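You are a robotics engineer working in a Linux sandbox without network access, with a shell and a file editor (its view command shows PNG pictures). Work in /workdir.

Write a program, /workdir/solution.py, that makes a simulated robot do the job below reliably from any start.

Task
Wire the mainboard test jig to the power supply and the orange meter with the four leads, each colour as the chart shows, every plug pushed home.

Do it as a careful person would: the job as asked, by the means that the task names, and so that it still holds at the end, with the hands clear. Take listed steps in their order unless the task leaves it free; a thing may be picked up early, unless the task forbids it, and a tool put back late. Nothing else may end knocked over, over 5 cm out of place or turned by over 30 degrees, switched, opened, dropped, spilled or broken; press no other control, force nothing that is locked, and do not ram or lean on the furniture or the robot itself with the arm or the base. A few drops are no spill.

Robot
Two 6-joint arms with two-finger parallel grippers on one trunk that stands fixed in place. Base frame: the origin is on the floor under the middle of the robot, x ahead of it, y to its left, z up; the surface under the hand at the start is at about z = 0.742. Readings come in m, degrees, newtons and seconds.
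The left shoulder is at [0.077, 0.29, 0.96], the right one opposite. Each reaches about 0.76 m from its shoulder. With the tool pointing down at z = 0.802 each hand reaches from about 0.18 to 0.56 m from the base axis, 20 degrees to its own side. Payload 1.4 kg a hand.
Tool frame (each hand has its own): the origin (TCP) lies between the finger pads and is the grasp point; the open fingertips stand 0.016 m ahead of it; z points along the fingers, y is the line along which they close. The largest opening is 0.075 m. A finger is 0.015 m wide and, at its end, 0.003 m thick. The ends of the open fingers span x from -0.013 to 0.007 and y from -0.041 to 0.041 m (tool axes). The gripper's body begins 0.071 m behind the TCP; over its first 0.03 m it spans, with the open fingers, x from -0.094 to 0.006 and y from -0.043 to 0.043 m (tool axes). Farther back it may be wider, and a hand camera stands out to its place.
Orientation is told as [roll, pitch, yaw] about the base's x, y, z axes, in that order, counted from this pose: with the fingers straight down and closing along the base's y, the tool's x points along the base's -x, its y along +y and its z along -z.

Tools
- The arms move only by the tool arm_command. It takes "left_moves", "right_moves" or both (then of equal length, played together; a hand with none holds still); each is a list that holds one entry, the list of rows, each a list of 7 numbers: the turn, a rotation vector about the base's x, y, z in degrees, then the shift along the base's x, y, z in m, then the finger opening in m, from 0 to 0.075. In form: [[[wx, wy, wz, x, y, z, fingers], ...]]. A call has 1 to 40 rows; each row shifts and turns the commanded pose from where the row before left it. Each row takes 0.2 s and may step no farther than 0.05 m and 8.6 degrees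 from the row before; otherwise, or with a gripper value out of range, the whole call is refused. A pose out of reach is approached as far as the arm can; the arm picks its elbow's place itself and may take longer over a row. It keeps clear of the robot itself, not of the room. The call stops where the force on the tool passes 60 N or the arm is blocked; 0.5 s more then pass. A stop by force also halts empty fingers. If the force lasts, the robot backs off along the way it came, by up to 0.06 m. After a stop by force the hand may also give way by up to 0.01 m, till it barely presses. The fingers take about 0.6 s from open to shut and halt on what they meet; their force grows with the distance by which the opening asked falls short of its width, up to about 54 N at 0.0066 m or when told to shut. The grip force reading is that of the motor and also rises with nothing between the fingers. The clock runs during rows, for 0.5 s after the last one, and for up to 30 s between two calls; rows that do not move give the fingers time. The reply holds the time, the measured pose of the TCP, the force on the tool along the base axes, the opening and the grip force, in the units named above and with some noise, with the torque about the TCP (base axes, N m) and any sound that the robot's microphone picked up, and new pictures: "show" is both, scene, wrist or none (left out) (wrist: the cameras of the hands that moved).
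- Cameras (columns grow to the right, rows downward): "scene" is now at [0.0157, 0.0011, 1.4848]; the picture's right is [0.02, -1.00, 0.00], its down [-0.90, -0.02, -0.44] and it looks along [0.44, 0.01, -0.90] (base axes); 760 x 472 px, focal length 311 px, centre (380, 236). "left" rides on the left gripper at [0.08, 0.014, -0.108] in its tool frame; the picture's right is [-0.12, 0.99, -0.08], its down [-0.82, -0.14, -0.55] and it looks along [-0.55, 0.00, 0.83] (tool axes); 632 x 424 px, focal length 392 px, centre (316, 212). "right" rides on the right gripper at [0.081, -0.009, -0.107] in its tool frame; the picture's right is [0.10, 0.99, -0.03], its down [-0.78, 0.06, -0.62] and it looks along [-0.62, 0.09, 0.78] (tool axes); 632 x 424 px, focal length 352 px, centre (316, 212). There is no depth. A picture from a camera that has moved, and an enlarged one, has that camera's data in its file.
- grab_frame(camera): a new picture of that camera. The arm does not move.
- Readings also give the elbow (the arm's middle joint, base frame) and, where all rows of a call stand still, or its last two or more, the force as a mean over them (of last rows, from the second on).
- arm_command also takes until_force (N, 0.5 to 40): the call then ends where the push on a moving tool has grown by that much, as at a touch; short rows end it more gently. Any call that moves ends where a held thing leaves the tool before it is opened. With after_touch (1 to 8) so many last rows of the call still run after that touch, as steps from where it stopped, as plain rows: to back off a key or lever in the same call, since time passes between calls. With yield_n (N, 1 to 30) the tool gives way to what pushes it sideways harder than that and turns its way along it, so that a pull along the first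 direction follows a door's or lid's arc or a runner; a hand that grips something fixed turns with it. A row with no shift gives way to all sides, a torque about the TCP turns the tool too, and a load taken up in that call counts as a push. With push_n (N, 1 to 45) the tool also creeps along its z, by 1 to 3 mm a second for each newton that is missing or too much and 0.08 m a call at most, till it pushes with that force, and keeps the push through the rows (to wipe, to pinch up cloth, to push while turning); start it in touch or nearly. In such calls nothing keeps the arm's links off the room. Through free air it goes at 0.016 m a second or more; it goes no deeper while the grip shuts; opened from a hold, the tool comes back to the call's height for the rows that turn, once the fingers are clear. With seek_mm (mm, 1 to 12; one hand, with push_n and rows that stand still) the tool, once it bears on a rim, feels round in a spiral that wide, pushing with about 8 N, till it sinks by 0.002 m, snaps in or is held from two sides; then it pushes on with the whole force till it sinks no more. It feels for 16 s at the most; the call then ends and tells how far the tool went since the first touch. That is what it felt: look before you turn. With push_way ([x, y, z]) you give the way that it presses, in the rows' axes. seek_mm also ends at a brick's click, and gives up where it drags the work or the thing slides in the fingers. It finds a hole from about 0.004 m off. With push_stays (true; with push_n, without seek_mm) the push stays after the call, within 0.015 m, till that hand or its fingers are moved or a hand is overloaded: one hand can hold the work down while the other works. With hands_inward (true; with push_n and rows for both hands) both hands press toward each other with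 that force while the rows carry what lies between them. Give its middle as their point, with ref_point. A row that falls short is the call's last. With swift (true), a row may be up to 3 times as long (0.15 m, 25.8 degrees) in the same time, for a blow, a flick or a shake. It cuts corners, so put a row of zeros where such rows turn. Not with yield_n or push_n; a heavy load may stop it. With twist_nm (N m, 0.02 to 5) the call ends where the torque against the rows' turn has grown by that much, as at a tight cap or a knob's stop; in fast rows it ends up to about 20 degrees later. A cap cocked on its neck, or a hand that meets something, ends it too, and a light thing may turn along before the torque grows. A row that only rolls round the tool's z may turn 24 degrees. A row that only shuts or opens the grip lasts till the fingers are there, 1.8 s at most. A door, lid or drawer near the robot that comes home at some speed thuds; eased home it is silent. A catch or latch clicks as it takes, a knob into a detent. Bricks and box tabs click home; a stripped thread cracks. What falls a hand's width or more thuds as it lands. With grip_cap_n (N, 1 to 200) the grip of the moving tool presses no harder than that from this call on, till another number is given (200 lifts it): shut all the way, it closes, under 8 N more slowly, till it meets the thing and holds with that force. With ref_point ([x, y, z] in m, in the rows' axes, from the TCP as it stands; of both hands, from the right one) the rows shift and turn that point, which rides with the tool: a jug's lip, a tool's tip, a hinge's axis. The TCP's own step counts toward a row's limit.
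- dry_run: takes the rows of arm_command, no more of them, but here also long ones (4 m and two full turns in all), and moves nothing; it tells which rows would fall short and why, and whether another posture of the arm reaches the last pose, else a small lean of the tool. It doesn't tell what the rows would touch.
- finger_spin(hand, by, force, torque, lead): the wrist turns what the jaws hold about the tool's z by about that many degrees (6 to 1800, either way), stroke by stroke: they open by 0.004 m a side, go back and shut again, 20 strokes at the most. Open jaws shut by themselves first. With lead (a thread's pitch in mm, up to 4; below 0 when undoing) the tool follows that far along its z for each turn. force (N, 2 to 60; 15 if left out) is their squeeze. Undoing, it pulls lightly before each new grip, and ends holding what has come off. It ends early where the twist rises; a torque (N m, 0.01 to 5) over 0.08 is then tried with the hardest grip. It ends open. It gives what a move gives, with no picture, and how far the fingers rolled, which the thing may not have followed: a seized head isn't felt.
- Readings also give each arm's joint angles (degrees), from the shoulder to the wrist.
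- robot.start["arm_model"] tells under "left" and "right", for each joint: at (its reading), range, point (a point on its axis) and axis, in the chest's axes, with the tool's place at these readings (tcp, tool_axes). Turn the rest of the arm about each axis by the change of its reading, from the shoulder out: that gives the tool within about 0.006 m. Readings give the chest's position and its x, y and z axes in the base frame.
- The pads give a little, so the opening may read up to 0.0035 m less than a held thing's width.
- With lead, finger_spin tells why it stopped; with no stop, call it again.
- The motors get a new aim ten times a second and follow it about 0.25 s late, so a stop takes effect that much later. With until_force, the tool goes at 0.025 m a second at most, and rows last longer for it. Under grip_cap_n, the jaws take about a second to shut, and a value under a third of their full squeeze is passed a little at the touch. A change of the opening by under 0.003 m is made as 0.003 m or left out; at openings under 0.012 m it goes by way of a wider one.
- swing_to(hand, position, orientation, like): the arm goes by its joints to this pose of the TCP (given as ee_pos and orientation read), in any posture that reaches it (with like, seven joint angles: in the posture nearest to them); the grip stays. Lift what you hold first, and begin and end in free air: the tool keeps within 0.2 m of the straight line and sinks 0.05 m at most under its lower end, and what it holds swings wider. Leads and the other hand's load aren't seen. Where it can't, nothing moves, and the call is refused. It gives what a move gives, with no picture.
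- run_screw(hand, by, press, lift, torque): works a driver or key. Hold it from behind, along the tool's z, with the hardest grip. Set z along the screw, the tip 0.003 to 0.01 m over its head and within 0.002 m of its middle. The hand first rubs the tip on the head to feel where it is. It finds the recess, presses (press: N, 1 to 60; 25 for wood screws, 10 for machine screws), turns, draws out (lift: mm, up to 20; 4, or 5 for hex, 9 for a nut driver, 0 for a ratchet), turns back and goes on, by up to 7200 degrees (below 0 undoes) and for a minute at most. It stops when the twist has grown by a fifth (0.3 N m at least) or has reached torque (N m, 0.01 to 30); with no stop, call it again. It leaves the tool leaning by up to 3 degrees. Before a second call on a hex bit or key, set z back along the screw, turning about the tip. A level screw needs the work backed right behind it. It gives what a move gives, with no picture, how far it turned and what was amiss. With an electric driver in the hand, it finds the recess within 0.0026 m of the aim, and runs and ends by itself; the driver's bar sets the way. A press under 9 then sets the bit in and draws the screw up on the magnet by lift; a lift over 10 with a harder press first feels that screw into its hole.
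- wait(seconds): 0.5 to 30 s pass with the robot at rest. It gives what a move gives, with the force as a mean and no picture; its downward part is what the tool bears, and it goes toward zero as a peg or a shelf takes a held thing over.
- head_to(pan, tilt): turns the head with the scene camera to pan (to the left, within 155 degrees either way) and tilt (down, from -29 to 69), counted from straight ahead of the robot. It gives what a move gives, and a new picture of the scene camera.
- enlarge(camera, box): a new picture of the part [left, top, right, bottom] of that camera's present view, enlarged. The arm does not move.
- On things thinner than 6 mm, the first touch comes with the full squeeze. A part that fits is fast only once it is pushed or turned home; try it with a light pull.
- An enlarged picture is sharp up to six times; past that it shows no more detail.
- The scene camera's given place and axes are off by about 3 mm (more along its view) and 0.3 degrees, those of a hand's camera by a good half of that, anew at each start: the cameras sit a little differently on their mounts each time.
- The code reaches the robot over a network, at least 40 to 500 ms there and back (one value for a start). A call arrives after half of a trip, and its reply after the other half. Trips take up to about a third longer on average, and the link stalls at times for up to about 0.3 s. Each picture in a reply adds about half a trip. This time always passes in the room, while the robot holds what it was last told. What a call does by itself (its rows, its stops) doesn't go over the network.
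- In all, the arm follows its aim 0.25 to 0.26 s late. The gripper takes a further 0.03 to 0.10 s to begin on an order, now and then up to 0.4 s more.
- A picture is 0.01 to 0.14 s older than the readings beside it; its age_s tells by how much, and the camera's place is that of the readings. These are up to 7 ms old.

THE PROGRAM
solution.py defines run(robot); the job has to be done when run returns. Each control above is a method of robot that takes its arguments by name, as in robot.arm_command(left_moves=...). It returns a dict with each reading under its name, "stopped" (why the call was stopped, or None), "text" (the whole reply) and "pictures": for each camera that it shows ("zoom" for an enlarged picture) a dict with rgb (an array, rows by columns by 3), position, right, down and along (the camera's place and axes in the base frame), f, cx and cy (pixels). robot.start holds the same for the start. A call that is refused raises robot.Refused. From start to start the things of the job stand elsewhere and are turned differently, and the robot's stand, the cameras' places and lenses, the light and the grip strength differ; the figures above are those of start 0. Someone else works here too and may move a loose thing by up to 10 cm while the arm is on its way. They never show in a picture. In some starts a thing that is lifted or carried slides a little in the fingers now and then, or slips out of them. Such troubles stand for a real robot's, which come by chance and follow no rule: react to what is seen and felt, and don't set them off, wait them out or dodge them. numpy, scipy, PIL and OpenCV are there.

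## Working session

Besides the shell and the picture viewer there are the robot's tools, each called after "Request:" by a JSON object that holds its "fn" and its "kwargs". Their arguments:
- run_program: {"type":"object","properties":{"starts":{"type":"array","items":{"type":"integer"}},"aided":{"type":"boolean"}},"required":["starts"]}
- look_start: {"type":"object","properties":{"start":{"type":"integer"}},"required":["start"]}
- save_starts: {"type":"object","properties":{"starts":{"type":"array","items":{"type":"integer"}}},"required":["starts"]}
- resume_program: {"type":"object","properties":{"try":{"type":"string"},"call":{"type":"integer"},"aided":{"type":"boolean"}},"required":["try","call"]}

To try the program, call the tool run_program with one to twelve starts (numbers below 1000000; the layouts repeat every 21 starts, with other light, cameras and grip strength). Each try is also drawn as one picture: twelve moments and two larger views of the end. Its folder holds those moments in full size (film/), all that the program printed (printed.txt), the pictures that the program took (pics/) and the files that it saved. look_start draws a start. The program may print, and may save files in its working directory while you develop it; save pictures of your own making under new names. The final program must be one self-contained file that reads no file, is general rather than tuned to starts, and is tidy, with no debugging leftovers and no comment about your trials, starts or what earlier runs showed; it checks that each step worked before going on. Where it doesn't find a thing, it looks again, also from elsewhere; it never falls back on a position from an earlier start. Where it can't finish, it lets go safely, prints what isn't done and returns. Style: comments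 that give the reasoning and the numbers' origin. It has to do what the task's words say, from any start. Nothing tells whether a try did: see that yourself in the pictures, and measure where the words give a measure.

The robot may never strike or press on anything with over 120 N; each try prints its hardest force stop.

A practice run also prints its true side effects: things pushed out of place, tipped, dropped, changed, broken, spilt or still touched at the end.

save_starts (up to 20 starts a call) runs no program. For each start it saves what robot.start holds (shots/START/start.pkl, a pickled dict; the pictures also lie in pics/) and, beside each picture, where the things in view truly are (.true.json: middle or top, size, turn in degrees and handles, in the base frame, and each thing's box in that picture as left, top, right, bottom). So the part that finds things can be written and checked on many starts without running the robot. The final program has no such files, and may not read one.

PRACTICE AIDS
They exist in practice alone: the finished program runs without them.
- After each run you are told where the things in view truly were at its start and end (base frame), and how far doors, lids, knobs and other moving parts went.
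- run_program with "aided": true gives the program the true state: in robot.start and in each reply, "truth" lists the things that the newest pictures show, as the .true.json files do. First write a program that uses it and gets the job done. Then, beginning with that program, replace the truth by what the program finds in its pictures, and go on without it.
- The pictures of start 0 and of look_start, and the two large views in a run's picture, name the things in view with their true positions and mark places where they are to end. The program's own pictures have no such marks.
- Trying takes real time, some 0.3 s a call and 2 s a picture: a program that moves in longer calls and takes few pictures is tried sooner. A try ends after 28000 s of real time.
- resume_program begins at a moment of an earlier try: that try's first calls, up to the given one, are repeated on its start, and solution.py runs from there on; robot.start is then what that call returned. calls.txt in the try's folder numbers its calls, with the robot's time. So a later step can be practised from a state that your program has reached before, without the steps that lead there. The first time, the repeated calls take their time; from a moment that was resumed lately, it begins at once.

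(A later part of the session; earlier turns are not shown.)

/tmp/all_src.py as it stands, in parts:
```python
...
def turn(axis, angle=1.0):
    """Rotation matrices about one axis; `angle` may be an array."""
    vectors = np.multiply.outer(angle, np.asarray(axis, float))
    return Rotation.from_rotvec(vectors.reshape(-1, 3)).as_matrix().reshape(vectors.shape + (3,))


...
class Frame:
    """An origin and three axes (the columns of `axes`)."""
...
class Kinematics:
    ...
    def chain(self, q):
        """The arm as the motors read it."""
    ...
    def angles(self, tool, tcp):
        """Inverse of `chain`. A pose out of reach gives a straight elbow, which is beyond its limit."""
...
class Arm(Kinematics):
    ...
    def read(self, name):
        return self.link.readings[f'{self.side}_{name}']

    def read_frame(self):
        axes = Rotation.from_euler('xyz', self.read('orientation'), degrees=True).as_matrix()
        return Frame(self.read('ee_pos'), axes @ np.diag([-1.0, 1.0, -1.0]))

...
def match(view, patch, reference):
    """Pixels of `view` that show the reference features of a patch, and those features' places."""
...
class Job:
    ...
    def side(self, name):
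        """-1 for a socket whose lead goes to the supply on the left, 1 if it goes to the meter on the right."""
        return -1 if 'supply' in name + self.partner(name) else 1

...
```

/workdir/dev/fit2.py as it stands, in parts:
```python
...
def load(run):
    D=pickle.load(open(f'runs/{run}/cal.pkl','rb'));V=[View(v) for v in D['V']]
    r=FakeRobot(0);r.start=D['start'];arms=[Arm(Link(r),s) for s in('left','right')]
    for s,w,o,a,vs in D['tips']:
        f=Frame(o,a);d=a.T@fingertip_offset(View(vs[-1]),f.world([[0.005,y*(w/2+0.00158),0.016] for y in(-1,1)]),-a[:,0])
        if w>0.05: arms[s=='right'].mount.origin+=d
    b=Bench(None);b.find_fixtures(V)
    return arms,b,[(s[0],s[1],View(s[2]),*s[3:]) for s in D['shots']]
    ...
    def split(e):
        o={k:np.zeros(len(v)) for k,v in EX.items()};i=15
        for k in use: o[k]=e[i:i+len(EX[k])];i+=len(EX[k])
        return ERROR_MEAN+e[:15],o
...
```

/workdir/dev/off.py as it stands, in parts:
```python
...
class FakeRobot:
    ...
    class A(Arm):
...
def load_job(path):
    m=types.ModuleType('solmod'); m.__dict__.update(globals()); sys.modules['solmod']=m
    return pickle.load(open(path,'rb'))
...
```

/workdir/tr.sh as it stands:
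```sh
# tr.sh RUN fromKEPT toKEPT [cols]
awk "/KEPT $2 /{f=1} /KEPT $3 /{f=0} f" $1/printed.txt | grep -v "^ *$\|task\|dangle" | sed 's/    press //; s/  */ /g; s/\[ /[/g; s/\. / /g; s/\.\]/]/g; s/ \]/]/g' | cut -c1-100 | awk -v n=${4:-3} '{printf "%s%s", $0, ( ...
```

```bash
cd /workdir && bash tr.sh runs/063_start87 s7 s9 3; bash tr.sh runs/063_start87 s10 s12 3;  bash tr.sh runs/063_start88 s12 s13 3
```

```text
KEPT s7 at call 493 t 0 cpu 77 || meter V yellow [0.34 -0.17] ('right', 0.0, array([0.87, 0 , 0.48])) ||  touch -4 [0.2 -1.1 -0.6] [-2.3, 2.8, 6.9]
 grip 0.0104 [0.8 -1 -0.2] [0.1, 0.0, 2.4] ||  ring red 0.83 [1.4 -0.3 0] [0.3 -0.1 0.6] || [-4 0 -10] 0 0 [-4.1 -0.8 -10.4] [-2 -1 1]
[-2 0 -10] 0 0 [-2.3 -0.4 -10.4] [-2 -0 -1] || [0 0 -10] 0 0 [-2.1 -0.1 -8.8] [-5 -0 -4] || [2 0 -10] 0 0 [-1.9 -1 -7.4] [-8 0 -6]
[-1.9 0 -10] 2.5 0 [-2.2 -0.5 -9.1] [-1 -0 3] || [-1.9 0 -10] 2.5 0 [-2.2 -0.5 -9.1] [0 -1 3] || [-1.9 0 -8] 2.5 0 [-1.8 -0.2 -8.9] [-6 -1 -5]
[-1.9 0 -6] 2.5 0 [-1.3 0.3 -8.1] [-12 0 -11] || [-1.9 -0 -4] 2.5 0 [-0.9 -0.1 -6.5] [-14 -0 -12] || [-1.9 0 -2] 2.5 0 [-1.1 -1.4 -4.2] [-12 1 -12]
[-1.9 0.7 0] 2.5 0 [-0.9 -0.6 -3.1] [-11 2 -11] || [-1.9 0.9 2] 2.5 0 [-0.7 -0 -1.3] [-13 1 -12] || [-1.9 0.9 4] 2.5 0 [-0.5 -0.1 0.7] [-11 1 -11]
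[-1.9 0.9 6] 2.5 0 [-0.4 -0.2 1.4] [-12 -0 -11] || [-1.9 1 8] 2.5 0 [0.5 0.4 4.2] [-12 0 -10] || [-1.9 0.8 10] 2.5 0 [0.7 0.7 5.4] [-11 0 -11]
[-1.9 0.6 12] 2.5 0 [1 0.7 6.8] [-11 -0 -11] || [-1.9 0.3 14] 2.5 0 [1.4 -0.4 7.9] [-11 0 -10] ||  rolls -8.0 6.0
[1.4 -0.4 7.9] 5 0 [2.4 0.4 7.5] [-10 0 -3] || [2.4 -0.4 7.9] 6.2 0 [2.3 0.1 7.1] [-5 -1 3] || [2.3 -0.4 7.9] 7.8 0 [3.1 0.1 6.8] [-12 -0 -2]
[-0.2 0.1 8.6] 1.5 0 [0.3 0.9 8.7] [2 -1 0] || [-24 0.9 8.7] 0 0 [-22.6 1.2 8.9] [2 -1 1] || [-4 2.2 -10] 0 0 [-4.2 3.2 -10.3] [-1 -1 -1]
[-2 2.2 -10] 0 0 [-2.2 2.6 -10.2] [-2 0 -1] || [0 2.2 -10] 0 0 [0.2 2.3 -10.3] [-2 -1 0] || [2 2.2 -10] 0 0 [1.8 2.9 -10.1] [-1 1 0]
[4 2.2 -10] 0 0 [3.5 3.2 -9.8] [-3 -0 0] || [6 2.2 -10] 0 0 [6 3.1 -9.8] [-2 -1 -1] || [8 2.2 -10] 0 0 [7.4 2.8 -9.4] [-2 -1 -0]
[10 2.2 -10] 0 0 [8.6 2.2 -9.4] [-8 -0 -6] || [12 2.2 -10] 0 0 [9.1 1.5 -8.6] [-12 0 -9] || [9.1 2.2 -10] 2.5 0 [12.9 1.6 -13.3] [-2 0 -0]
[14 2.2 -10] 0 0 [12.8 2.7 -10.1] [-6 -1 -5] || [-24 2.2 -10] 0 0 [-23.2 2.7 -10] [2 -0 -0] || meter V: the pin did not meet the panel where it should, so the plug or the panel has shifted.
 touch 2 [0.5 0.3 3] [-3.1, 1.5, 1.8] || KEPT s8 at call 579 t 0 cpu 81 || meter COM blue [0.29 -0.13] ('right', 0.0, array([0.87, 0 , 0.48]))
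 touch -4 [0 -1.5 -1] [-1.3, 0.9, 7.1] ||  grip 0.0104 [1 -1.1 -0.4] [-2.8, -0.6, 1.8] ||  ring plain 0.72 [2.9 0.7 0] [0.7 0 1.3]
[-4 0 -10] 0 0 [-3.6 0.3 -10] [-3 0 0] || [-2 0 -10] 0 0 [-1.5 0.1 -10] [-3 -0 -0] || [0 0 -10] 0 0 [-0.7 0.7 -10.8] [-3 -1 1]
[2 0 -10] 0 0 [-0.7 0.6 -9.5] [-4 0 -2] || [-0.7 0 -10] 2.5 0 [-0.5 -0.2 -9.7] [-1 -1 -2] || [-0.7 0 -10] 2.5 0 [-0.5 -0.2 -9.7] [-2 0 -1]
[-0.7 0 -8] 2.5 0 [-0.2 -0.3 -9.4] [-9 -0 -11] || [-0.7 0 -6] 2.5 0 [0 0.8 -8.9] [-11 1 -12] || [-0.7 -0.1 -4] 2.5 0 [0.5 0.2 -7.3] [-13 1 -12]
[-0.7 -0.2 -2] 2.5 0 [0.4 -0.1 -5.3] [-14 0 -13] || [-0.7 -0.1 0] 2.5 0 [1 -0.1 -1.3] [-3 0 -2] || [-0.7 -0.1 2] 2.5 0 [2.4 0.9 -0.7] [-2 0 -1]
[-0.7 -0.2 4] 2.5 0 [3.9 1.2 -0.8] [-2 -1 -3] ||  rolls -8.0 6.0 || [3.9 1.2 -0.8] 5 0 [6.2 1.3 -2.6] [1 -1 6]
[6.2 1.2 -0.8] 6.1 0 [8.6 1.1 -3.2] [-1 -1 7] || [8.6 1.2 -0.8] 6.5 0 [10.6 0.8 -2.9] [4 -1 8] || [10.6 1.2 -0.8] 6.9 0 [12.2 0.9 -3] [1 -1 7]
 [622] heard snap stopped None || [12.2 1.2 -0.8] 7.7 0 [15.5 0.9 -3.4] [-1 -2 6] || [12.3 0.9 -1.6] 1.5 0 [13.6 0.3 -2] [4 -1 4]

KEPT s10 at call 672 t 0 cpu 91 || meter V yellow [0.33 -0.2] ('right', 0.1, array([0.87, 0 , 0.48])) ||  touch -4 [-0 -0.2 -0.2] [1.4, -1.1, 8.1]
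 grip 0.0104 [-1.3 -0.4 -0.1] [2.1, -0.8, 4.9] ||  ring red 0.87 [0.5 2.8 0] [-0.9 1.8 0.9] || [-4 0 -10] 0 0 [-4 0.5 -10.1] [-2 1 -2]
[-2 0 -10] 0 0 [-2.2 0.5 -9.9] [-2 1 -2] || [0 0 -10] 0 0 [-2 0.1 -8.9] [-8 2 -5] || [2 0 -10] 0 0 [-1.6 0.1 -7.7] [-11 3 -9]
[-1.6 0 -10] 2.5 0 [-2 -0.4 -7.9] [-1 -1 3] || [-1.6 0 -10] 2.5 0 [-2 -0.4 -7.9] [-0 -1 2] || [-1.6 0 -8] 2.5 0 [-1.9 -0.2 -7.7] [-2 -1 -2]
[-1.6 0 -6] 2.5 0 [-1.7 0 -7.4] [-10 1 -10] || [-1.6 0 -4] 2.5 0 [-1.4 0.2 -5.6] [-8 2 -8] || [-1.6 -0.1 -2] 2.5 0 [-1.1 0.4 -5.2] [-13 3 -13]
[-1.6 -0.1 0] 2.5 0 [-0.7 0.2 -3.3] [-12 1 -12] || [-1.6 -0.2 2] 2.5 0 [-0.3 0.5 -2] [-12 1 -10] || [-1.6 -0.4 4] 2.5 0 [-0.4 0.5 -0.7] [-11 1 -11]
[-1.6 -0.6 6] 2.5 0 [0.2 0.4 1.6] [-12 1 -11] ||  rolls -8.0 6.0 || [0.2 0.4 1.6] 5 0 [0.9 0 0.7] [-10 -1 -4]
[0.9 0.4 1.6] 6.2 0 [1.3 -0.1 0.7] [-11 -0 -2] || [1.3 0.4 1.6] 7.8 0 [1.4 -0.3 0.7] [-8 -2 -1] || [-1.8 -0.3 2.5] 1.5 0 [-1.3 2.1 2.5] [2 -1 -0]
[-24 2.1 2.5] 0 0 [-25.2 3 5.5] [2 -1 1] || [-4 0 -0.5] 0 0 [-4.8 -0.8 0.3] [-2 0 1] || [-2 0 -0.5] 0 0 [-2.4 -0.7 -0.4] [-1 1 -2]
[0 0 -0.5] 0 0 [-1 -1 0.5] [-5 1 -2] || [2 0 -0.5] 0 0 [-0.5 0 0.9] [-7 2 -6] || [4 0 -0.5] 0 0 [-0.1 0.4 2.1] [-11 2 -9]
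[-0.1 0 -0.5] 2.5 0 [-0.4 0 0.6] [0 -0 2] || [-0.1 0 -0.5] 2.5 0 [-0.4 0 0.6] [-0 -0 1] || [-0.1 0 1.5] 2.5 0 [-0.1 0.9 1] [-7 1 -7]
[-0.1 -0.1 3.5] 2.5 0 [0.3 1.3 1.2] [-11 1 -12] || [-0.1 -0.2 5.5] 2.5 0 [0.5 1 2.8] [-12 2 -11] || [-0.1 -0.6 7.5] 2.5 0 [1.2 1.3 4.7] [-10 2 -11]
[-0.1 -1.2 9.5] 2.5 0 [1.5 1.3 5.4] [-10 2 -10] || [-0.1 -1.4 11.5] 2.5 0 [2.6 0.9 8.5] [-10 0 -7] || [-0.1 -1.9 13.5] 2.5 0 [2.8 1.2 9.3] [-10 2 -9]
[-0.1 -2.1 15.5] 2.5 0 [3.4 1 11.1] [-9 1 -8] || [-24 1 11.1] 0 0 [-25.5 0.5 13.5] [2 -1 2] || [-4 2.2 -10] 0 0 [-3.7 2.3 -9.5] [-2 -0 1]
[-2 2.2 -10] 0 0 [-2.3 1.8 -9.9] [-2 0 -1] || [0 2.2 -10] 0 0 [-0.5 1.4 -9.7] [-1 2 0] || [2 2.2 -10] 0 0 [1.6 1.7 -9.5] [-2 1 -1]
[4 2.2 -10] 0 0 [3.9 1.3 -10.1] [-2 1 -2] || [6 2.2 -10] 0 0 [5.9 0.9 -9.9] [-1 2 0] || [8 2.2 -10] 0 0 [7.8 1.1 -9.6] [-1 0 -1]
[10 2.2 -10] 0 0 [11.1 0.4 -10.2] [-1 1 -2] || [12 2.2 -10] 0 0 [12.1 1.1 -9] [-3 1 -2] || [14 2.2 -10] 0 0 [13.2 0.5 -8.3] [-5 2 -3]
[-24 2.2 -10] 0 0 [-23.3 0.5 -9] [3 0 0] || meter V: the pin did not meet the panel where it should, so the plug or the panel has shifted. ||  touch 2 [-2.4 1.6 2.9] [0.4, -0.7, 1.5]
KEPT s11 at call 773 t 0 cpu 95 || meter V yellow [0.37 -0.11] ('right', 0.1, array([0.87, 0 , 0.48])) ||  touch -4 [-1.4 -0.5 -0.1] [0.3, 1.1, 7.7]
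 grip 0.0104 [-2.2 -0.2 0.3] [2.4, -1.3, 4.2] ||  ring red 0.85 [1.8 2.6 0] [-0.1 1.6 1.2] || [-4 0 -10] 0 0 [-3.6 0.7 -10.3] [0 0 -1]
[-2 0 -10] 0 0 [-1.4 1.3 -10.5] [-2 -0 -0] || [0 0 -10] 0 0 [-1 1.1 -10.4] [-4 0 -2] || [2 0 -10] 0 0 [-0.6 0.9 -9.3] [-11 1 -8]
[-0.6 0 -10] 2.5 0 [-1 0.6 -9.8] [-1 -2 1] || [-0.6 0 -10] 2.5 0 [-1 0.6 -9.8] [-0 -1 1] || [-0.6 0 -8] 2.5 0 [-0.6 1 -9.5] [-7 -0 -7]
[-0.6 -0.1 -6] 2.5 0 [-0.3 1.1 -9.1] [-11 2 -13] || [-0.6 -0.2 -4] 2.5 0 [0.2 1.3 -7.7] [-14 1 -11] || [-0.6 -0.6 -2] 2.5 0 [0.2 1.4 -6] [-13 2 -13]
[-0.6 -1.2 0] 2.5 0 [1 0.7 -3] [-13 3 -11] || [-0.6 -1.6 2] 2.5 0 [1.3 0.9 -2] [-12 4 -12] || [-0.6 -1.8 4] 2.5 0 [1.9 1.1 0.1] [-12 1 -11]
[-0.6 -2.4 6] 2.5 0 [2.3 0.8 1.6] [-12 2 -12] || [-0.6 -2.6 8] 2.5 0 [2.4 1 2.4] [-11 2 -10] || [-0.6 -2.8 10] 2.5 0 [2.9 0.9 4.4] [-11 2 -10]
[-0.6 -3 12] 2.5 0 [3.3 1 5.3] [-11 1 -9] ||  rolls -8.0 6.0 || [3.3 1 5.3] 5 0 [3.9 0.8 4.8] [-7 -2 -2]
[3.9 1 5.3] 6.2 0 [4.3 0.8 4.9] [-11 -1 -3] || [4.3 1 5.3] 7.8 0 [4.8 0.5 4.9] [-12 -1 -3] || [1.6 0.5 6.8] 1.5 0 [2.7 0.9 6.7] [-6 0 -6]
[-24 0.9 6.7] 0 0 [-22 0.7 5.2] [0 0 2] || [-4 0 3.7] 0 0 [-3.2 0.2 4.1] [-1 -1 -0] || [-2 0 3.7] 0 0 [-1.1 0.3 4.1] [-3 -1 -1]
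[0 0 3.7] 0 0 [0.7 -0.1 4.6] [-2 1 -2] || [2 0 3.7] 0 0 [2.3 0.5 4.3] [-1 -1 -0] || [4 0 3.7] 0 0 [2.9 0.5 5] [-10 2 -7]
[6 0 3.7] 0 0 [3.2 0.8 6.3] [-11 0 -8] || [3.2 0 3.7] 2.5 0 [3.5 0.1 5.5] [-7 1 -2] || [3.2 0 3.7] 2.5 0 [3.5 0.1 5.5] [-6 0 -1]
[3.2 0 5.7] 2.5 0 [3.9 0.4 6] [-10 1 -10] || [3.2 -0 7.7] 2.5 0 [4.3 0.4 6.9] [-12 3 -8] || [3.2 -0.2 9.7] 2.5 0 [5.1 0.4 8.3] [-11 1 -10]
[3.2 -0.3 11.7] 2.5 0 [5.4 0.3 9.5] [-10 2 -9] ||  rolls -8.0 6.0 || [5.4 0.3 9.5] 5 0 [6.1 -0 9.6] [-9 -1 -2]
[6.1 0.3 9.5] 6.2 0 [7.8 0.1 11.1] [-13 -0 -4] || [7.8 0.3 9.5] 7.1 0 [8 -0.3 11.4] [-9 -1 1] || [5.1 -0.3 13.1] 1.5 0 [5.6 0.5 13.5] [1 -0 -1]
[-24 0.5 13.5] 0 0 [-24.6 0.5 12.8] [2 1 -0] || [-4 2.2 -10] 0 0 [-3.5 1.6 -9.5] [1 1 -0] || [-2 2.2 -10] 0 0 [-1 2.2 -9.6] [-1 1 -2]
[0 2.2 -10] 0 0 [0.7 2.5 -9] [-2 -1 -1] || [2 2.2 -10] 0 0 [3 2.8 -9.5] [-1 -1 -1] || [4 2.2 -10] 0 0 [5 3.1 -9.7] [-2 -1 -1]
[6 2.2 -10] 0 0 [7.1 2.8 -9.6] [-2 -0 -1] || [8 2.2 -10] 0 0 [9.3 3 -9.1] [-2 0 -1] || [10 2.2 -10] 0 0 [12.1 3 -9.8] [-2 1 -1]
[12 2.2 -10] 0 0 [13.2 2.3 -10.5] [-2 -1 -0] || [14 2.2 -10] 0 0 [15.2 2 -9.2] [-3 0 -2] || [-24 2.2 -10] 0 0 [-21.4 2.9 -8.2] [3 0 -0]
meter V: the pin did not meet the panel where it should, so the plug or the panel has shifted. ||  touch 2 [-0.4 -0.3 3.7] [-2.8, -0.3, 2.4] || 
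KEPT s12 at call 899 t 0 cpu 104 || meter COM blue [0.18 -0.19] ('right', 0.0, array([0.87, 0 , 0.48])) ||  touch -4 [-0.1 0.2 -2.3] [-0.4, 1.2, 0.9]
 grip 0.0105 [-0.7 0.4 -2.1] [-0.8, 0.0, 1.9] ||  ring plain 0.58 [-1.1 1.1 0] [-0.1 0.7 -0.6] || [-4 0 -10] 0 0 [-3.2 0.1 -9.4] [-2 0 -1]
[-2 0 -10] 0 0 [-2 0.2 -9.7] [-4 0 -0] || [0 0 -10] 0 0 [-1.7 0.1 -8.5] [-7 -1 -4] || [2 0 -10] 0 0 [-1.4 -0.1 -7.6] [-10 -0 -6]
[-1.4 0 -10] 2.5 0 [-1.4 -0.7 -9.6] [-3 -0 0] || [-1.4 0 -10] 2.5 0 [-1.4 -0.7 -9.6] [-4 0 1] || [-1.4 0 -8] 2.5 0 [-1.4 -1.1 -8.8] [-6 1 -6]
[-1.4 0.2 -6] 2.5 0 [-1.1 -1 -8.4] [-11 -2 -11] || [-1.4 0.3 -4] 2.5 0 [-0.8 -1.3 -7.1] [-15 -2 -15] || [-1.4 0.7 -2] 2.5 0 [-0.8 -0.8 -5.5] [-16 -3 -15]
[-1.4 1.1 0] 2.5 0 [-0.7 -0.5 -3.1] [-15 -2 -15] || [-1.4 1.3 2] 2.5 0 [-0.5 -0.7 -1.3] [-19 -0 -18] || [-1.4 1.6 4] 2.5 0 [-0.8 0.4 2.4] [-7 -1 -4]
[-1.4 1.4 6] 2.5 0 [0.3 -0.4 3.9] [-2 0 -2] || [-1.4 1.6 8] 2.5 0 [1.7 -1 4.5] [-6 0 -2] || [-1.4 1.7 10] 2.5 0 [2.1 -1.2 4.9] [-10 -2 -9]
 rolls -8.0 6.0 || [2.1 -1.2 4.9] 5 0 [2.9 -0.5 3.6] [-2 0 1] || [2.9 -1.2 4.9] 6.2 0 [3.8 -0.3 3.1] [-7 -1 -1]
[3.8 -1.2 4.9] 7.6 0 [5 -0.7 2.9] [-9 -0 1] || [5 -1.2 4.9] 9 0 [6.5 -1.1 2.5] [-8 -1 -0] || [6.5 -1.2 4.9] 10.4 0 [9.1 -1.6 0.9] [-8 1 -0]
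[9.1 -1.2 4.9] 11 0 [10.6 -3.1 1.5] [-18 -2 -10] || [10.6 -1.2 4.9] 12.3 0 [11.9 -3.1 1.2] [-21 -1 -12] || [11.9 -1.2 4.9] 14.5 0 [14.1 -3.4 0.1] [-23 -2 -13]
[14.1 -1.2 4.9] 16.3 0 [17.8 -4.4 -1.2] [-30 -2 -18] || [17.8 -1.2 4.9] 16 0 [18.4 -4.3 -0.1] [-36 -3 -25] || [18.4 -1.2 4.9] 18.9 0 [19.6 -4.6 -0.8] [-35 -2 -22]
[19.6 -1.2 4.9] 23.6 0 [21.8 -4.8 -1.6] [-40 -3 -24] ||  [953] heard None stopped stopped in row 3 (right hand): the force on the tool passed its limit at 6 || Easing off: stopped in row 3 (right hand): the force on the tool passed its limit at 61 N (the readi
[11.9 -4.8 3.9] 1.5 0 [12.7 -2.7 4] [-13 2 -19] || [11.2 -2.7 4] 0 0 [23.9 -4 -4.1] [2 -1 -0] ||  rolls -20.0 20.0
 [958] heard snap stopped None || [23.7 -2.1 -4.1] 5 0 [28.4 -2 -4.3] [-12 -1 -6] || [26.3 -2 -3.2] 1.5 0 [28.1 -2.4 -3.1] [-19 -1 -17]
```

```bash
cd /workdir && bash tr.sh runs/063_start88 s9 s10 3 | cut -c1-200; cat t20.py
```

```text
KEPT s9 at call 612 t 0 cpu 86 || meter COM blue [-0.12 -0.09] ('right', 0.1, array([-0.64, 0 , 0.77])) ||  touch -4 [1.4 -0.2 -0.9] [-6.6, -2.7, 10.4]
 grip 0.0103 [1.7 1.5 -0.4] [-1.1, -1.2, 4.3] ||  ring plain 0.75 [2.9 19.6 0] [1.2 16.8 7] ||  ring plain 0.66 [-0.8 -0.6 0] [-0.8 -0.5 -0.3]
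[-4 0 -10] 0 0 [-4.5 -0.4 -9.7] [-1 0 0] || [-2 0 -10] 0 0 [-2.8 -0.4 -9.5] [-0 0 1] || [0 0 -10] 0 0 [-2.3 -0.4 -8.3] [-4 -0 -0]
[2 0 -10] 0 0 [-2 -0.4 -8.1] [-4 1 0] || [-2 0 -10] 2.5 0 [-1.8 -0.6 -8.7] [-4 1 1] || [-2 0 -10] 2.5 0 [-1.8 -0.7 -8.8] [-4 2 2]
[-2 0 -8] 2.5 0 [-1.9 -0.8 -8.3] [-4 -3 -5] || [-2 0.1 -6] 2.5 0 [-2 -1.2 -7.8] [-4 -2 -6] || [-2 0.2 -4] 2.5 0 [-1.3 -1.5 -5.8] [-5 -3 -6]
[-2 1 -2] 2.5 0 [-1.2 -1.6 -5.2] [-6 -2 -6] || [-2 1.3 0] 2.5 0 [-0.8 -1.7 -4.4] [-6 -1 -8] || [-2 1.6 2] 2.5 0 [-1 -1.8 -3.7] [-6 -2 -8]
[-2 1.9 4] 2.5 0 [-0.7 -2 -2.9] [-7 -3 -10] || [-2 2.3 6] 2.5 0 [-0.3 -2.2 -1.9] [-8 -2 -10] || [-2 2.9 8] 2.5 0 [-0.2 -1.8 0.5] [-8 -3 -10]
[-2 3 10] 2.5 0 [0.3 -2 2.4] [-8 -3 -10] ||  rolls -8.0 6.0 || [0.3 -2 2.4] 5 0 [0.9 -1 4.8] [-5 -2 -2]
[0.9 -2 2.4] 6.2 0 [1.7 -0.9 3.6] [-7 -3 -3] || [1.7 -2 2.4] 7.5 0 [2.2 -1.1 3.8] [-10 -4 -2] || [0.5 -1.1 5.8] 1.5 0 [0.4 -1.2 6.2] [-2 2 1]
[-24 -1.2 6.2] 0 0 [-20.7 -1.8 5.6] [3 -1 -1] || [-4 0 3.2] 0 0 [-4.9 0.4 3.4] [-2 -0 -1] || [-2 0 3.2] 0 0 [-1.9 0.6 3.5] [-1 -0 -1]
[0 0 3.2] 0 0 [-0.6 0.3 3.7] [-2 1 1] || [2 0 3.2] 0 0 [0.1 0.3 3.9] [-3 0 0] || [4 0 3.2] 0 0 [0.2 -0.1 4.7] [-4 3 1]
[0.2 0 3.2] 2.5 0 [0.4 -0.1 4] [-4 2 2] || [0.2 0 3.2] 2.5 0 [0.3 -0.2 4] [-4 3 2] || [0.2 0 5.2] 2.5 0 [0.3 -0.2 5.6] [-4 -2 -3]
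[0.2 0.1 7.2] 2.5 0 [0.4 -0.5 5.8] [-4 -2 -5] || [0.2 0.1 9.2] 2.5 0 [0.7 -0.5 6.1] [-7 -2 -6] || [0.2 0.2 11.2] 2.5 0 [0.6 -1.1 8.2] [-5 -2 -6]
[0.2 0.7 13.2] 2.5 0 [1 -1.1 9.7] [-5 -2 -6] || [0.2 1.1 15.2] 2.5 0 [1.3 -1 11.8] [-6 -2 -7] || [-24 -1 11.8] 0 0 [-21.6 -1.6 12.1] [1 -3 -1]
[-4 2.2 -10] 0 0 [-2.6 2 -10.5] [-1 3 3] || [-2 2.2 -10] 0 0 [-2.2 2.1 -10.3] [-3 -1 1] || [0 2.2 -10] 0 0 [-1.7 1.9 -9.2] [-4 0 1]
[2 2.2 -10] 0 0 [-1.7 1.8 -8.3] [-5 0 -1] || [-1.7 2.2 -10] 2.5 0 [-1.5 1.9 -8.9] [-5 -3 -2] || [-1.7 2.2 -10] 2.5 0 [-1.5 1.9 -8.9] [-4 -3 -3]
[-1.7 2.2 -8] 2.5 0 [-1.5 1.5 -8.5] [-3 -4 -4] || [-1.7 2.3 -6] 2.5 0 [-1.3 1.2 -7.5] [-5 -3 -6] || [-1.7 2.5 -4] 2.5 0 [-0.9 1.3 -5.6] [-6 -3 -6]
[-1.7 3 -2] 2.5 0 [-0.9 1.1 -4] [-5 -3 -7] || [-1.7 3.4 0] 2.5 0 [-1 0.9 -3.4] [-6 -2 -7] || [-1.7 3.6 2] 2.5 0 [-0.4 0.7 -1.3] [-6 -3 -6]
[-1.7 4.3 4] 2.5 0 [0.1 1 0.8] [-5 -2 -6] || [-1.7 4.9 6] 2.5 0 [-0.1 0.7 1.4] [-8 -2 -9] || [-1.7 5.1 8] 2.5 0 [0.5 1.1 4.8] [-6 -4 -7]
[-1.7 5.2 10] 2.5 0 [0.6 1 5] [-5 -3 -6] || [-1.7 5.2 12] 2.5 0 [0.9 0.7 7] [-5 -4 -5] || [-1.7 5.2 14] 2.5 0 [1.1 0.6 8.5] [-4 -2 -6]
[-1.7 5.2 16] 2.5 0 [1.2 0.6 10.5] [-5 -3 -8] || [-1.7 5.2 18] 2.5 0 [1.7 0.7 11.1] [-6 -3 -8] ||  rolls -8.0 6.0
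[1.7 0.7 11.1] 5 0 [2.1 1.2 10.4] [-8 -3 -3] || [2.1 0.7 11.1] 6.2 0 [3 0.8 11.2] [-12 -3 -5] || [3 0.7 11.1] 7.4 0 [3.2 0.1 12] [-13 -3 -4]
[1.6 0.1 14] 1.5 0 [1.3 -0 14.2] [-6 1 -3] || [-24 -0 14.2] 0 0 [-19.1 0.2 14.2] [2 -2 -1] || [-4 -2.2 -10] 0 0 [-5.5 -2.3 -10.6] [-1 1 1]
[-2 -2.2 -10] 0 0 [-2.9 -2.4 -10.9] [-1 3 2] || [0 -2.2 -10] 0 0 [-2 -1.7 -10.4] [-2 4 2] || [2 -2.2 -10] 0 0 [-1.9 -1.8 -9.2] [-3 3 1]
[-1.9 -2.2 -10] 2.5 0 [-1.9 -1.8 -9.6] [-2 1 -0] || [-1.9 -2.2 -10] 2.5 0 [-1.9 -1.8 -9.6] [-3 0 -1] || [-1.9 -2.2 -8] 2.5 0 [-2 -1.9 -8.4] [-4 -4 -4]
[-1.9 -2.3 -6] 2.5 0 [-1.8 -2 -7.8] [-5 -4 -6] || [-1.9 -2.3 -4] 2.5 0 [-1.7 -1.9 -6.1] [-5 -3 -6] || [-1.9 -2.5 -2] 2.5 0 [-1.1 -1.7 -3.4] [-4 -3 -5]
[-1.9 -2.7 0] 2.5 0 [-1 -1.6 -2.2] [-5 -2 -5] || [-1.9 -2.9 2] 2.5 0 [-0.7 -1.7 -0.2] [-4 -2 -5] || [-1.9 -3.2 4] 2.5 0 [-0 -1.9 2.6] [-2 -2 -5]
[-1.9 -3.3 6] 2.5 0 [0.2 -2 3] [-2 -2 -5] || [-1.9 -3.4 8] 2.5 0 [0.6 -1.9 3.6] [-4 -2 -8] ||  rolls -8.0 6.0
[0.6 -1.9 3.6] 5 0 [1.3 -1.4 2.9] [-5 -4 -4] || [1.3 -1.9 3.6] 6.2 0 [2 -1.2 2.6] [-8 -3 -3] || [2 -1.9 3.6] 7.6 0 [2.5 -1.4 3] [-9 -0 -2]
[0.7 -1.4 5] 1.5 0 [0.1 -1.7 4.3] [-3 -4 -4] || [-24 -1.7 4.3] 0 0 [-21.6 -2.6 4] [1 -4 -3] || [-4 -2.2 1.3] 0 0 [-4.1 -2.6 1.8] [-0 3 2]
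[-2 -2.2 1.3] 0 0 [-3 -2.3 1.6] [-1 1 1] || [0 -2.2 1.3] 0 0 [-0.6 -2.5 1.5] [-1 1 2] || [2 -2.2 1.3] 0 0 [-0.4 -2.3 2.4] [-3 -1 -1]
[4 -2.2 1.3] 0 0 [-0.4 -2.7 3.9] [-5 3 0] || [-0.4 -2.2 1.3] 2.5 0 [0 -2.2 1.7] [-5 3 0] || [-0.4 -2.2 1.3] 2.5 0 [0 -2.2 1.7] [-3 2 0]
[-0.4 -2.2 3.3] 2.5 0 [-0.2 -2.5 3.9] [-5 -4 -4] || [-0.4 -2 5.3] 2.5 0 [-0.4 -2.6 4.5] [-5 -3 -5] || [-0.4 -2 7.3] 2.5 0 [-0.3 -2.9 5.8] [-4 -3 -6]
[-0.4 -1.7 9.3] 2.5 0 [0.4 -2.3 8.2] [-3 -4 -5] || [-0.4 -1.7 11.3] 2.5 0 [0.7 -2.2 8.8] [-5 -3 -6] || [-0.4 -1.7 13.3] 2.5 0 [1 -2 10.7] [-5 -2 -6]
[-24 -2 10.7] 0 0 [-21.4 -3 11.2] [2 1 0] || [-4 4.4 -10] 0 0 [-4.4 3.5 -10.1] [-2 -2 -0] || [-2 4.4 -10] 0 0 [-2.7 3.5 -10] [-3 -1 -0]
[0 4.4 -10] 0 0 [-1.7 3.6 -10] [-4 0 1] || [2 4.4 -10] 0 0 [-1.4 3.4 -9.1] [-4 -1 0] || [-1.4 4.4 -10] 2.5 0 [-1.3 3.6 -9.4] [-3 -2 -2]
[-1.4 4.4 -10] 2.5 0 [-1.3 3.6 -9.4] [-2 -3 -2] || [-1.4 4.4 -8] 2.5 0 [-1.1 3.3 -8] [-4 -4 -3] || [-1.4 4.8 -6] 2.5 0 [-1.1 2.6 -7.4] [-5 -3 -6]
[-1.4 5.1 -4] 2.5 0 [-1 2.5 -6.5] [-6 -3 -6] || [-1.4 5.5 -2] 2.5 0 [-0.8 2.4 -5.6] [-6 -3 -8] || [-1.4 6 0] 2.5 0 [-0.5 2.3 -5.1] [-7 -3 -9]
[-1.4 6.2 2] 2.5 0 [-0.5 1.8 -3.5] [-7 -2 -7] || [-1.4 7.3 4] 2.5 0 [-0.1 1.8 -0.4] [-5 -3 -6] || [-1.4 7.4 6] 2.5 0 [0.3 1.7 0.2] [-7 -3 -9]
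[-1.4 7.4 8] 2.5 0 [0.9 1.7 4.3] [-5 0 -4] || [-1.4 7.4 10] 2.5 0 [0.8 1.7 5.7] [-4 -3 -6] || [-1.4 7.4 12] 2.5 0 [1.2 2 7] [-5 -4 -6]
[-1.4 7.4 14] 2.5 0 [1.6 2.1 9] [-6 -4 -6] || [-1.4 7.4 16] 2.5 0 [1.6 2 10.1] [-5 -2 -6] || [-1.4 7.4 18] 2.5 0 [1.6 1.9 10.5] [-7 -2 -8]
 rolls -8.0 6.0 || [1.6 1.9 10.5] 5 0 [2.2 2.8 9.9] [-8 -3 -4] || [2.2 1.9 10.5] 6.2 0 [3 2.4 10] [-11 -1 -3]
[3 1.9 10.5] 7.5 0 [3.4 2.3 10.6] [-12 -3 -4] || [1.7 2.3 12.6] 1.5 0 [0.9 2 12.1] [-4 -2 -5] || [-24 2 12.1] 0 0 [-19.7 1.1 10.9] [2 -3 -3]
[-4 -4.4 -10] 0 0 [-3.4 -4.8 -11.1] [-1 3 2] || [-2 -4.4 -10] 0 0 [-2.7 -4.3 -10.7] [-2 1 1] || [0 -4.4 -10] 0 0 [-2.1 -4.5 -9.9] [-2 0 0]
[2 -4.4 -10] 0 0 [-2 -4.6 -9.1] [-3 -0 0] || [-2 -4.4 -10] 2.5 0 [-1.8 -4.5 -9.3] [-3 3 2] || [-2 -4.4 -10] 2.5 0 [-1.8 -4.5 -9.3] [-3 4 1]
[-2 -4.4 -8] 2.5 0 [-1.9 -4.5 -8.4] [-3 2 1] || [-2 -4.4 -6] 2.5 0 [-1.8 -4.6 -7.7] [-4 -4 -6] || [-2 -4.3 -4] 2.5 0 [-2 -4.8 -6.4] [-4 -3 -5]
[-2 -4.2 -2] 2.5 0 [-1.6 -4.4 -3.8] [-4 -2 -6] || [-2 -4.2 0] 2.5 0 [-1.5 -4.2 -2.2] [-3 -4 -5] || [-2 -4.3 2] 2.5 0 [-1.1 -4.4 0.1] [-3 -0 -2]
[-2 -4.3 4] 2.5 0 [-0.8 -4.2 2.4] [-5 -4 -5] || [-2 -4.4 6] 2.5 0 [-0.4 -4.4 3.7] [-3 -4 -5] || [-2 -4.4 8] 2.5 0 [-0.4 -4.2 5.5] [-4 -5 -5]
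[-2 -4.5 10] 2.5 0 [-0.1 -4.4 7.3] [-4 -3 -5] || [-2 -4.5 12] 2.5 0 [0 -4.2 8.8] [-3 -3 -5] || [-2 -4.5 14] 2.5 0 [0.3 -4.1 10.8] [-2 -4 -4]
[-24 -4.1 10.8] 0 0 [-22.6 -4.2 9.9] [2 -3 -1] || meter COM: the pin did not find the hole. ||  touch 2 [1 0.1 1.6] [-0.2, 0.7, 1.1]

import sys,re,numpy as np,collections
rows=[]
for R in sys.argv[1:]:
    cur=None
    for l in open(R+'/printed.txt'):
        m=re.match(r"((?:jig|supply|meter) .*) (red|black|blue|yellow) \[.*\('(left|right)', .*array\(\[(.*)\]\)",l)
        if m: cur=dict(R=R.split('start')[1],name=m[1],ax=float(m[4].split(',')[0]),P=[],done=False); rows.append(cur)
        elif cur and l.startswith('    press') and not cur['done']:
            p=[float(x) for x in re.findall(r'-?\d+\.?\d*',l)]
            if p[0]==-24: cur['done']=True
            elif p[3]==2.5: cur['P'].append(p)
        elif cur and l.startswith('    rolls'): cur['done']=True
        elif l.startswith('KEPT'): cur=None
B=collections.defaultdict(list)
for r in rows:
    P=np.array(r['P'])
    if len(P)<4: continue
    flat=P[(P[:,5]<P[:3,5].min()+1.0)]
    B[r['R']].append('%s%s %2.0f/%.0f'%(r['name'][0],'+' if r['ax']>0 else '-',(-flat[:,10]).max(),(flat[:,2]-flat[:,7]).max()))
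for k in B: print(k,' '.join(B[k]))
```

```bash
cd /workdir && cat dev/d15.py last.sh; python3 - <<'E'
import pickle,glob
L=pickle.load(open(sorted(glob.glob('/workdir/runs/06[012]_*/log.pkl'))[0],'rb'))
for n,a,r in L[::-1]:
    if r.get('truth'):
        for t in r['truth']: print(str(t)[:330])
        break
E
```

```text
RESUME=('/workdir/runs/053_start72/s4.pkl',345)
def run(robot):
    rb=Rec(robot)
    try:
        job=back(rb,RESUME[0]); rb.base=RESUME[1]
        job.pilots[0].mate, job.pilots[1].mate = job.pilots[::-1]
        if not hasattr(job.bench,'snapped'): job.bench.snapped=job.snapped
        b=job.bench; p0=Pin.press; n=[0]; t0=Pin.twists
        def tell(pin):
            g=rb.grab_frame(camera=pin.arm.side); t=true_plug(rb,pin.arm.frame().origin); s=[x for x in g['truth'] if 'supply' in x['name']][0]
            S=Frame.level(s['centre'],s['yaw']*DEG); h=pin.arm.frame()@pin.pilot.hold.inverse(); ax=h.axes[:,0]@S.axes
            print('TRUE plug',(S.local(t['centre'])*1e3).round(),'yaw',(t['yaw']-s['yaw']+90)%180-90,'tilt',t['tilt'],'hand',(S.local(h.world([0.008,0,0]))*1e3).round(),round(azimuth_of(ax)/DEG-90),round(np.arcsin(ax[2])/DEG),'sup',s['centre'][:2],s['yaw'],'w',pin.arm.read('grip_width'),pin.pilot.mate.arm.read('wrist_force')[2])
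        def twists(pin,span):
            print('q',np.degrees(pin.arm.q).round(),'bias',np.degrees(pin.arm.bias).round(1)); tell(pin); n[0]+=1; return t0(pin,span)
        def press(pin,*a,**k):
            r=p0(pin,*a,**k)
            if n[0]: n[0]+=1; tell(pin)
            if n[0]>24: raise KeyError
            return r
        Pin.press=press; Pin.twists=twists
        job.step()
    except Exception:
        import traceback; print(traceback.format_exc()[-100:])
    finally:
        rb.save(); print(' '*3000)
R=$(ls -d runs/* | tail -1); echo $R; awk '/^q /{f=1} f' $R/printed.txt | grep -v "^ *$\|task\|dangle\|out of reach" | sed 's/    press //; s/  */ /g; s/\[ /[/g; s/\. / /g; s/\.\]/]/g; s/ \]/]/g' | awk '{printf "%s%s", $0, (/^TRUE/?"\n":" || ")}'
```

```bash
cd /workdir && python3 - <<'E'
import pickle,glob
for f in sorted(glob.glob('/workdir/runs/05[4-9]_*/log.pkl'))[-1:]:
  L=pickle.load(open(f,'rb'))
  for n,a,r in L[::-1]:
    if r.get('truth'):
        for t in r['truth']: print(str(t)[:400])
        break
E
python3 - <<'E'
import json,glob
j=json.load(open(glob.glob('/workdir/shots/3/**/*scene*.true.json',recursive=True)[0]))
for t in (j if isinstance(j,list) else j['things']):
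    if 'meter' in t['name']: print(t)
E
cat > /workdir/t23.py <<'E'
import sys,re,numpy as np,collections
# where the pin finally went in (place at the start of the first successful push)
B=collections.defaultdict(list)
for R in sys.argv[1:]:
    cur=None
    for l in open(R+'/printed.txt'):
        m=re.match(r"((?:jig|supply|meter) .*) (red|black|blue|yellow) \[.*\('(left|right)', .*array\(\[(.*)\]\)",l)
        if m: cur=dict(k=m[1][0]+('+' if float(m[4].split(',')[0])>0 else '-'),P=[],at=None)
        elif cur and l.startswith('    press'): cur['P'].append([float(x) for x in re.findall(r'-?\d+\.?\d*',l)])
        elif cur and l.startswith('    rolls'): cur['at']=len(cur['P'])
        elif cur and 'heard snap' in l and cur['at'] and len(cur['P'])>cur['at']: B[cur['k']].append(cur['P'][cur['at']-1][6:8]+cur['P'][cur['at']][6:8]); cur=None
for k,v in sorted(B.items()):
    v=np.array(v); print(k,len(v),'mean',v.mean(0).round(1),'sd',v.std(0).round(1),'min',v.min(0),'max',v.max(0))
E
python3 t23.py runs/051_* runs/053_* runs/063_*
```

```text
{'name': 'red patch lead', 'centre': [0.504, 0.054, 0.775], 'corners': [[0.55, -0.055, 0.798], [0.55, -0.055, 0.798], [0.456, 0.22, 0.745], [0.456, 0.22, 0.745]], 'top_z': 0.83}
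{'name': 'red banana plug', 'centre': [0.515, -0.001, 0.775], 'size': [0.011, 0.011, 0.043], 'yaw': 64.0, 'tilt': 1, 'foot_top_z': [0.754, 0.796]}
{'name': 'red banana plug', 'centre': [0.434, 0.239, 0.745], 'size': [0.011, 0.011, 0.043], 'yaw': 49.0, 'tilt': 90, 'foot_top_z': [0.74, 0.751]}
{'name': 'yellow patch lead', 'centre': [0.324, -0.237, 0.777], 'corners': [[0.248, -0.378, 0.745], [0.467, -0.189, 0.803], [0.467, -0.189, 0.808], [0.242, -0.288, 0.741]], 'top_z': 0.836}
{'name': 'yellow banana plug', 'centre': [0.467, -0.189, 0.774], 'size': [0.011, 0.011, 0.043], 'yaw': 28.0, 'tilt': 0, 'foot_top_z': [0.753, 0.796]}
{'name': 'yellow banana plug', 'centre': [0.253, -0.406, 0.745], 'size': [0.011, 0.011, 0.043], 'yaw': -145.0, 'tilt': 90, 'foot_top_z': [0.74, 0.751]}
{'name': 'black patch lead', 'centre': [0.467, 0.072, 0.766], 'corners': [[0.482, -0.062, 0.786], [0.498, -0.067, 0.82], [0.504, 0.241, 0.771], [0.477, 0.235, 0.766]], 'top_z': 0.823}
{'name': 'black banana plug', 'centre': [0.502, -0.055, 0.774], 'size': [0.011, 0.011, 0.043], 'yaw': 59.0, 'tilt': 0, 'foot_top_z': [0.753, 0.795]}
{'name': 'black banana plug', 'centre': [0.533, 0.238, 0.771], 'size': [0.011, 0.011, 0.043], 'yaw': 82.0, 'tilt': 90, 'foot_top_z': [0.763, 0.779]}
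{'name': 'blue patch lead', 'centre': [0.354, -0.206, 0.787], 'corners': [[0.3, -0.361, 0.745], [0.481, -0.136, 0.803], [0.481, -0.136, 0.815], [0.293, -0.34, 0.744]], 'top_z': 0.847}
{'name': 'blue banana plug', 'centre': [0.481, -0.136, 0.774], 'size': [0.011, 0.011, 0.043], 'yaw': 29.0, 'tilt': 0, 'foot_top_z': [0.752, 0.795]}
{'name': 'blue banana plug', 'centre': [0.311, -0.387, 0.745], 'size': [0.011, 0.011, 0.043], 'yaw': -158.0, 'tilt': 90, 'foot_top_z': [0.74, 0.751]}
{'name': 'small power supply', 'centre': [0.597, 0.194, 0.8], 'size': [0.107, 0.143, 0.12], 'yaw': -99.0, 'tilt': 0, 'foot_top_z': [0.74, 0.86]}
{'name': 'orange meter', 'centre': [0.532, -0.305, 0.757], 'size': [0.081, 0.141, 0.035], 'yaw': -92.0, 'tilt': 0, 'foot_top_z': [0.739, 0.774], 'box': [442, 182, 473, 209]}
j+ 74 mean [-0.3 -1.4  0.4 -2.5] sd [0.8 1.2 1.  1.2] min [-2.9 -6.9 -2.  -8.2] max [1.1 1.3 2.8 0.2]
j- 54 mean [ 0.3  1.2  0.2 -0.5] sd [1.  1.2 0.9 1.3] min [-1.9 -1.2 -1.9 -3.4] max [2.6 5.3 2.2 1.9]
m+ 50 mean [ 1.1 -1.1  1.3 -2.3] sd [0.8 1.1 0.7 1.1] min [-1.  -4.6 -0.7 -6.2] max [3.6 2.3 3.9 0.9]
m- 9 mean [-0.1  2.7  0.1  0.5] sd [0.6 1.5 0.6 1.2] min [-0.7  1.  -1.2 -0.7] max [1.4 6.3 1.2 3.6]
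s+ 4 mean [-1.5  1.7 -1.   1.4] sd [1.4 3.7 2.  3.9] min [-3.9 -1.2 -4.3 -1.2] max [-0.4  8.1  0.9  8.2]
s- 54 mean [ 0.2 -0.8  1.4 -1.2] sd [1.4 1.6 1.8 1.7] min [-4.6 -3.8 -4.2 -3.9] max [3.5 4.  4.9 4.9]
```

```bash
cd /workdir && cat acc.py; cat > t24.py <<'E'
exec(open('/workdir/dev/off.py').read())
import re
for R in sys.argv[1:]:
    job=load_job(R+'/s0.pkl'); L=pickle.load(open(R+'/log.pkl','rb'))
    for p in job.pilots:
        arm=p.arm; job.link.readings=L[0][2]; F=arm.read_frame(); X=[]
        for i,(n,a,r) in enumerate(L):
            if n!='arm_command' or arm.side+'_moves' not in a: continue
            job.link.readings=r
            for row in a[arm.side+'_moves'][0]: F=Frame(F.origin+row[3:6],turn(np.radians(row[:3]))@F.axes)
            if r['stopped']: break
            q=arm.q; J,A,T,tcp=arm.chain(q)
            tau=-(np.cross(A,tcp-J)@arm.read('wrist_force')+A@arm.read('wrist_torque'))
            X.append(np.r_[i,q,arm.angles(F.axes,F.origin)-q,tau])
        X=np.array(X); d=np.diff(X,axis=0); ok=(d[:,0]==1)&(np.abs(d[:,1:7]).max(1)<0.04)
        out=[]
        for j in range(6):
            x,y=d[ok,7+j],d[ok,13+j]; k=x@y/(x@x); out.append('%5.1f(%.2f/%.2f)'%(k,np.std(y-k*x),np.std(y)))
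        print(R[-3:],arm.side[0],ok.sum(),' '.join(out))
E
python3 t24.py runs/063_start8[4789] runs/063_start9[0-3]
```

```text
import pickle,sys,numpy as np
from scipy.spatial.transform import Rotation as Ro
np.set_printoptions(precision=1,suppress=True,linewidth=200)
L=pickle.load(open('/workdir/runs/%s/log.pkl'%sys.argv[1],'rb')); side=sys.argv[2]
want=set(eval(sys.argv[3]))
def meas(r): return np.array(r[side+'_ee_pos']),Ro.from_euler('xyz',r[side+'_orientation'],degrees=True)
p,R=meas(L[0][2])
for i,(n,a,r) in enumerate(L):
    if side+'_moves' in a:
        for row in a[side+'_moves'][0]: p=p+row[3:6]; R=Ro.from_rotvec(row[:3],degrees=True)*R
        m,M=meas(r)
        if i in want: print(i,'cmd-meas',(p-m)*1e3,(R*M.inv()).as_rotvec(degrees=True),'F',r[side+'_wrist_force'],'w',r[side+'_grip_width'],'z',m[2],(r['stopped'] or '')[70:])
        if r['stopped']: p,R=m,M
t84 l 112  44.9(0.42/0.44) 113.4(1.49/2.01) 153.8(1.15/1.44)  10.4(0.41/0.44)  12.2(0.15/0.39)  -5.6(0.09/0.09)
t84 r 137  38.9(0.40/0.40)  90.8(0.73/0.77)  51.1(0.75/0.78)  14.8(0.36/0.42)   7.6(0.14/0.15)   2.0(0.07/0.07)
t87 l 158 145.3(0.75/0.81)  76.1(1.03/1.07) -14.9(1.04/1.05)  20.7(0.49/0.54)  10.9(0.19/0.22)   0.6(0.12/0.12)
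t87 r 380 -10.5(0.36/0.36) 111.1(0.79/0.88)  44.3(0.83/0.84)  14.5(0.36/0.43)   5.9(0.16/0.16)   5.6(0.06/0.06)
t88 l 140 168.5(0.80/0.85) 147.9(1.12/1.33)  17.7(1.20/1.20)  11.5(0.67/0.68)  12.5(0.21/0.35)  -0.9(0.15/0.15)
t88 r 400  67.9(0.48/0.50) 133.3(0.73/0.87)  17.1(0.77/0.77)  13.5(0.36/0.42)  14.4(0.17/0.22)  -1.5(0.07/0.07)
t89 l 299  16.5(0.40/0.41) 113.0(0.73/0.80)   6.2(0.73/0.73)   5.2(0.28/0.28)   7.3(0.17/0.18)   4.7(0.06/0.06)
t89 r 150  -3.7(0.34/0.34)  89.1(0.78/0.83)  29.7(0.87/0.88)  13.2(0.38/0.45)   6.3(0.12/0.13)   4.2(0.07/0.07)
t90 l 175  72.5(0.61/0.63) 147.4(0.88/1.03)  57.7(0.71/0.73)  12.5(0.30/0.34)  12.0(0.17/0.23)  -0.3(0.06/0.06)
t90 r 138 -11.5(0.42/0.42) 160.3(0.75/0.90)   6.1(0.90/0.90)  18.4(0.46/0.52)   8.2(0.14/0.14)  -4.0(0.08/0.08)
t91 l 91 -32.2(0.41/0.42) 268.2(1.09/1.42)  34.8(0.86/0.88)  14.8(0.37/0.46)   1.4(0.13/0.13)   0.4(0.07/0.07)
t91 r 224 182.4(0.68/0.78) 174.9(1.07/1.35) -13.0(1.11/1.11)  15.8(0.57/0.62)  13.9(0.22/0.33)  -0.4(0.12/0.12)
t92 l 169  54.0(0.49/0.50) 128.4(0.79/0.93)   0.9(0.71/0.71)  18.6(0.34/0.38)  15.0(0.15/0.27)   5.7(0.07/0.08)
t92 r 201  30.0(0.58/0.58) 187.9(0.92/1.14) -27.3(1.01/1.01)  16.0(0.49/0.57)   9.7(0.15/0.15)   3.4(0.09/0.09)
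t93 l 115  35.0(0.44/0.44) 161.9(0.66/0.82)  63.0(0.73/0.76)   5.9(0.34/0.35)   4.0(0.18/0.18)   5.5(0.07/0.07)
t93 r 171 216.9(0.81/0.94)  80.9(0.76/0.83)   1.8(0.96/0.96)  16.6(0.48/0.52)  14.8(0.22/0.25)  -7.0(0.11/0.11)
```

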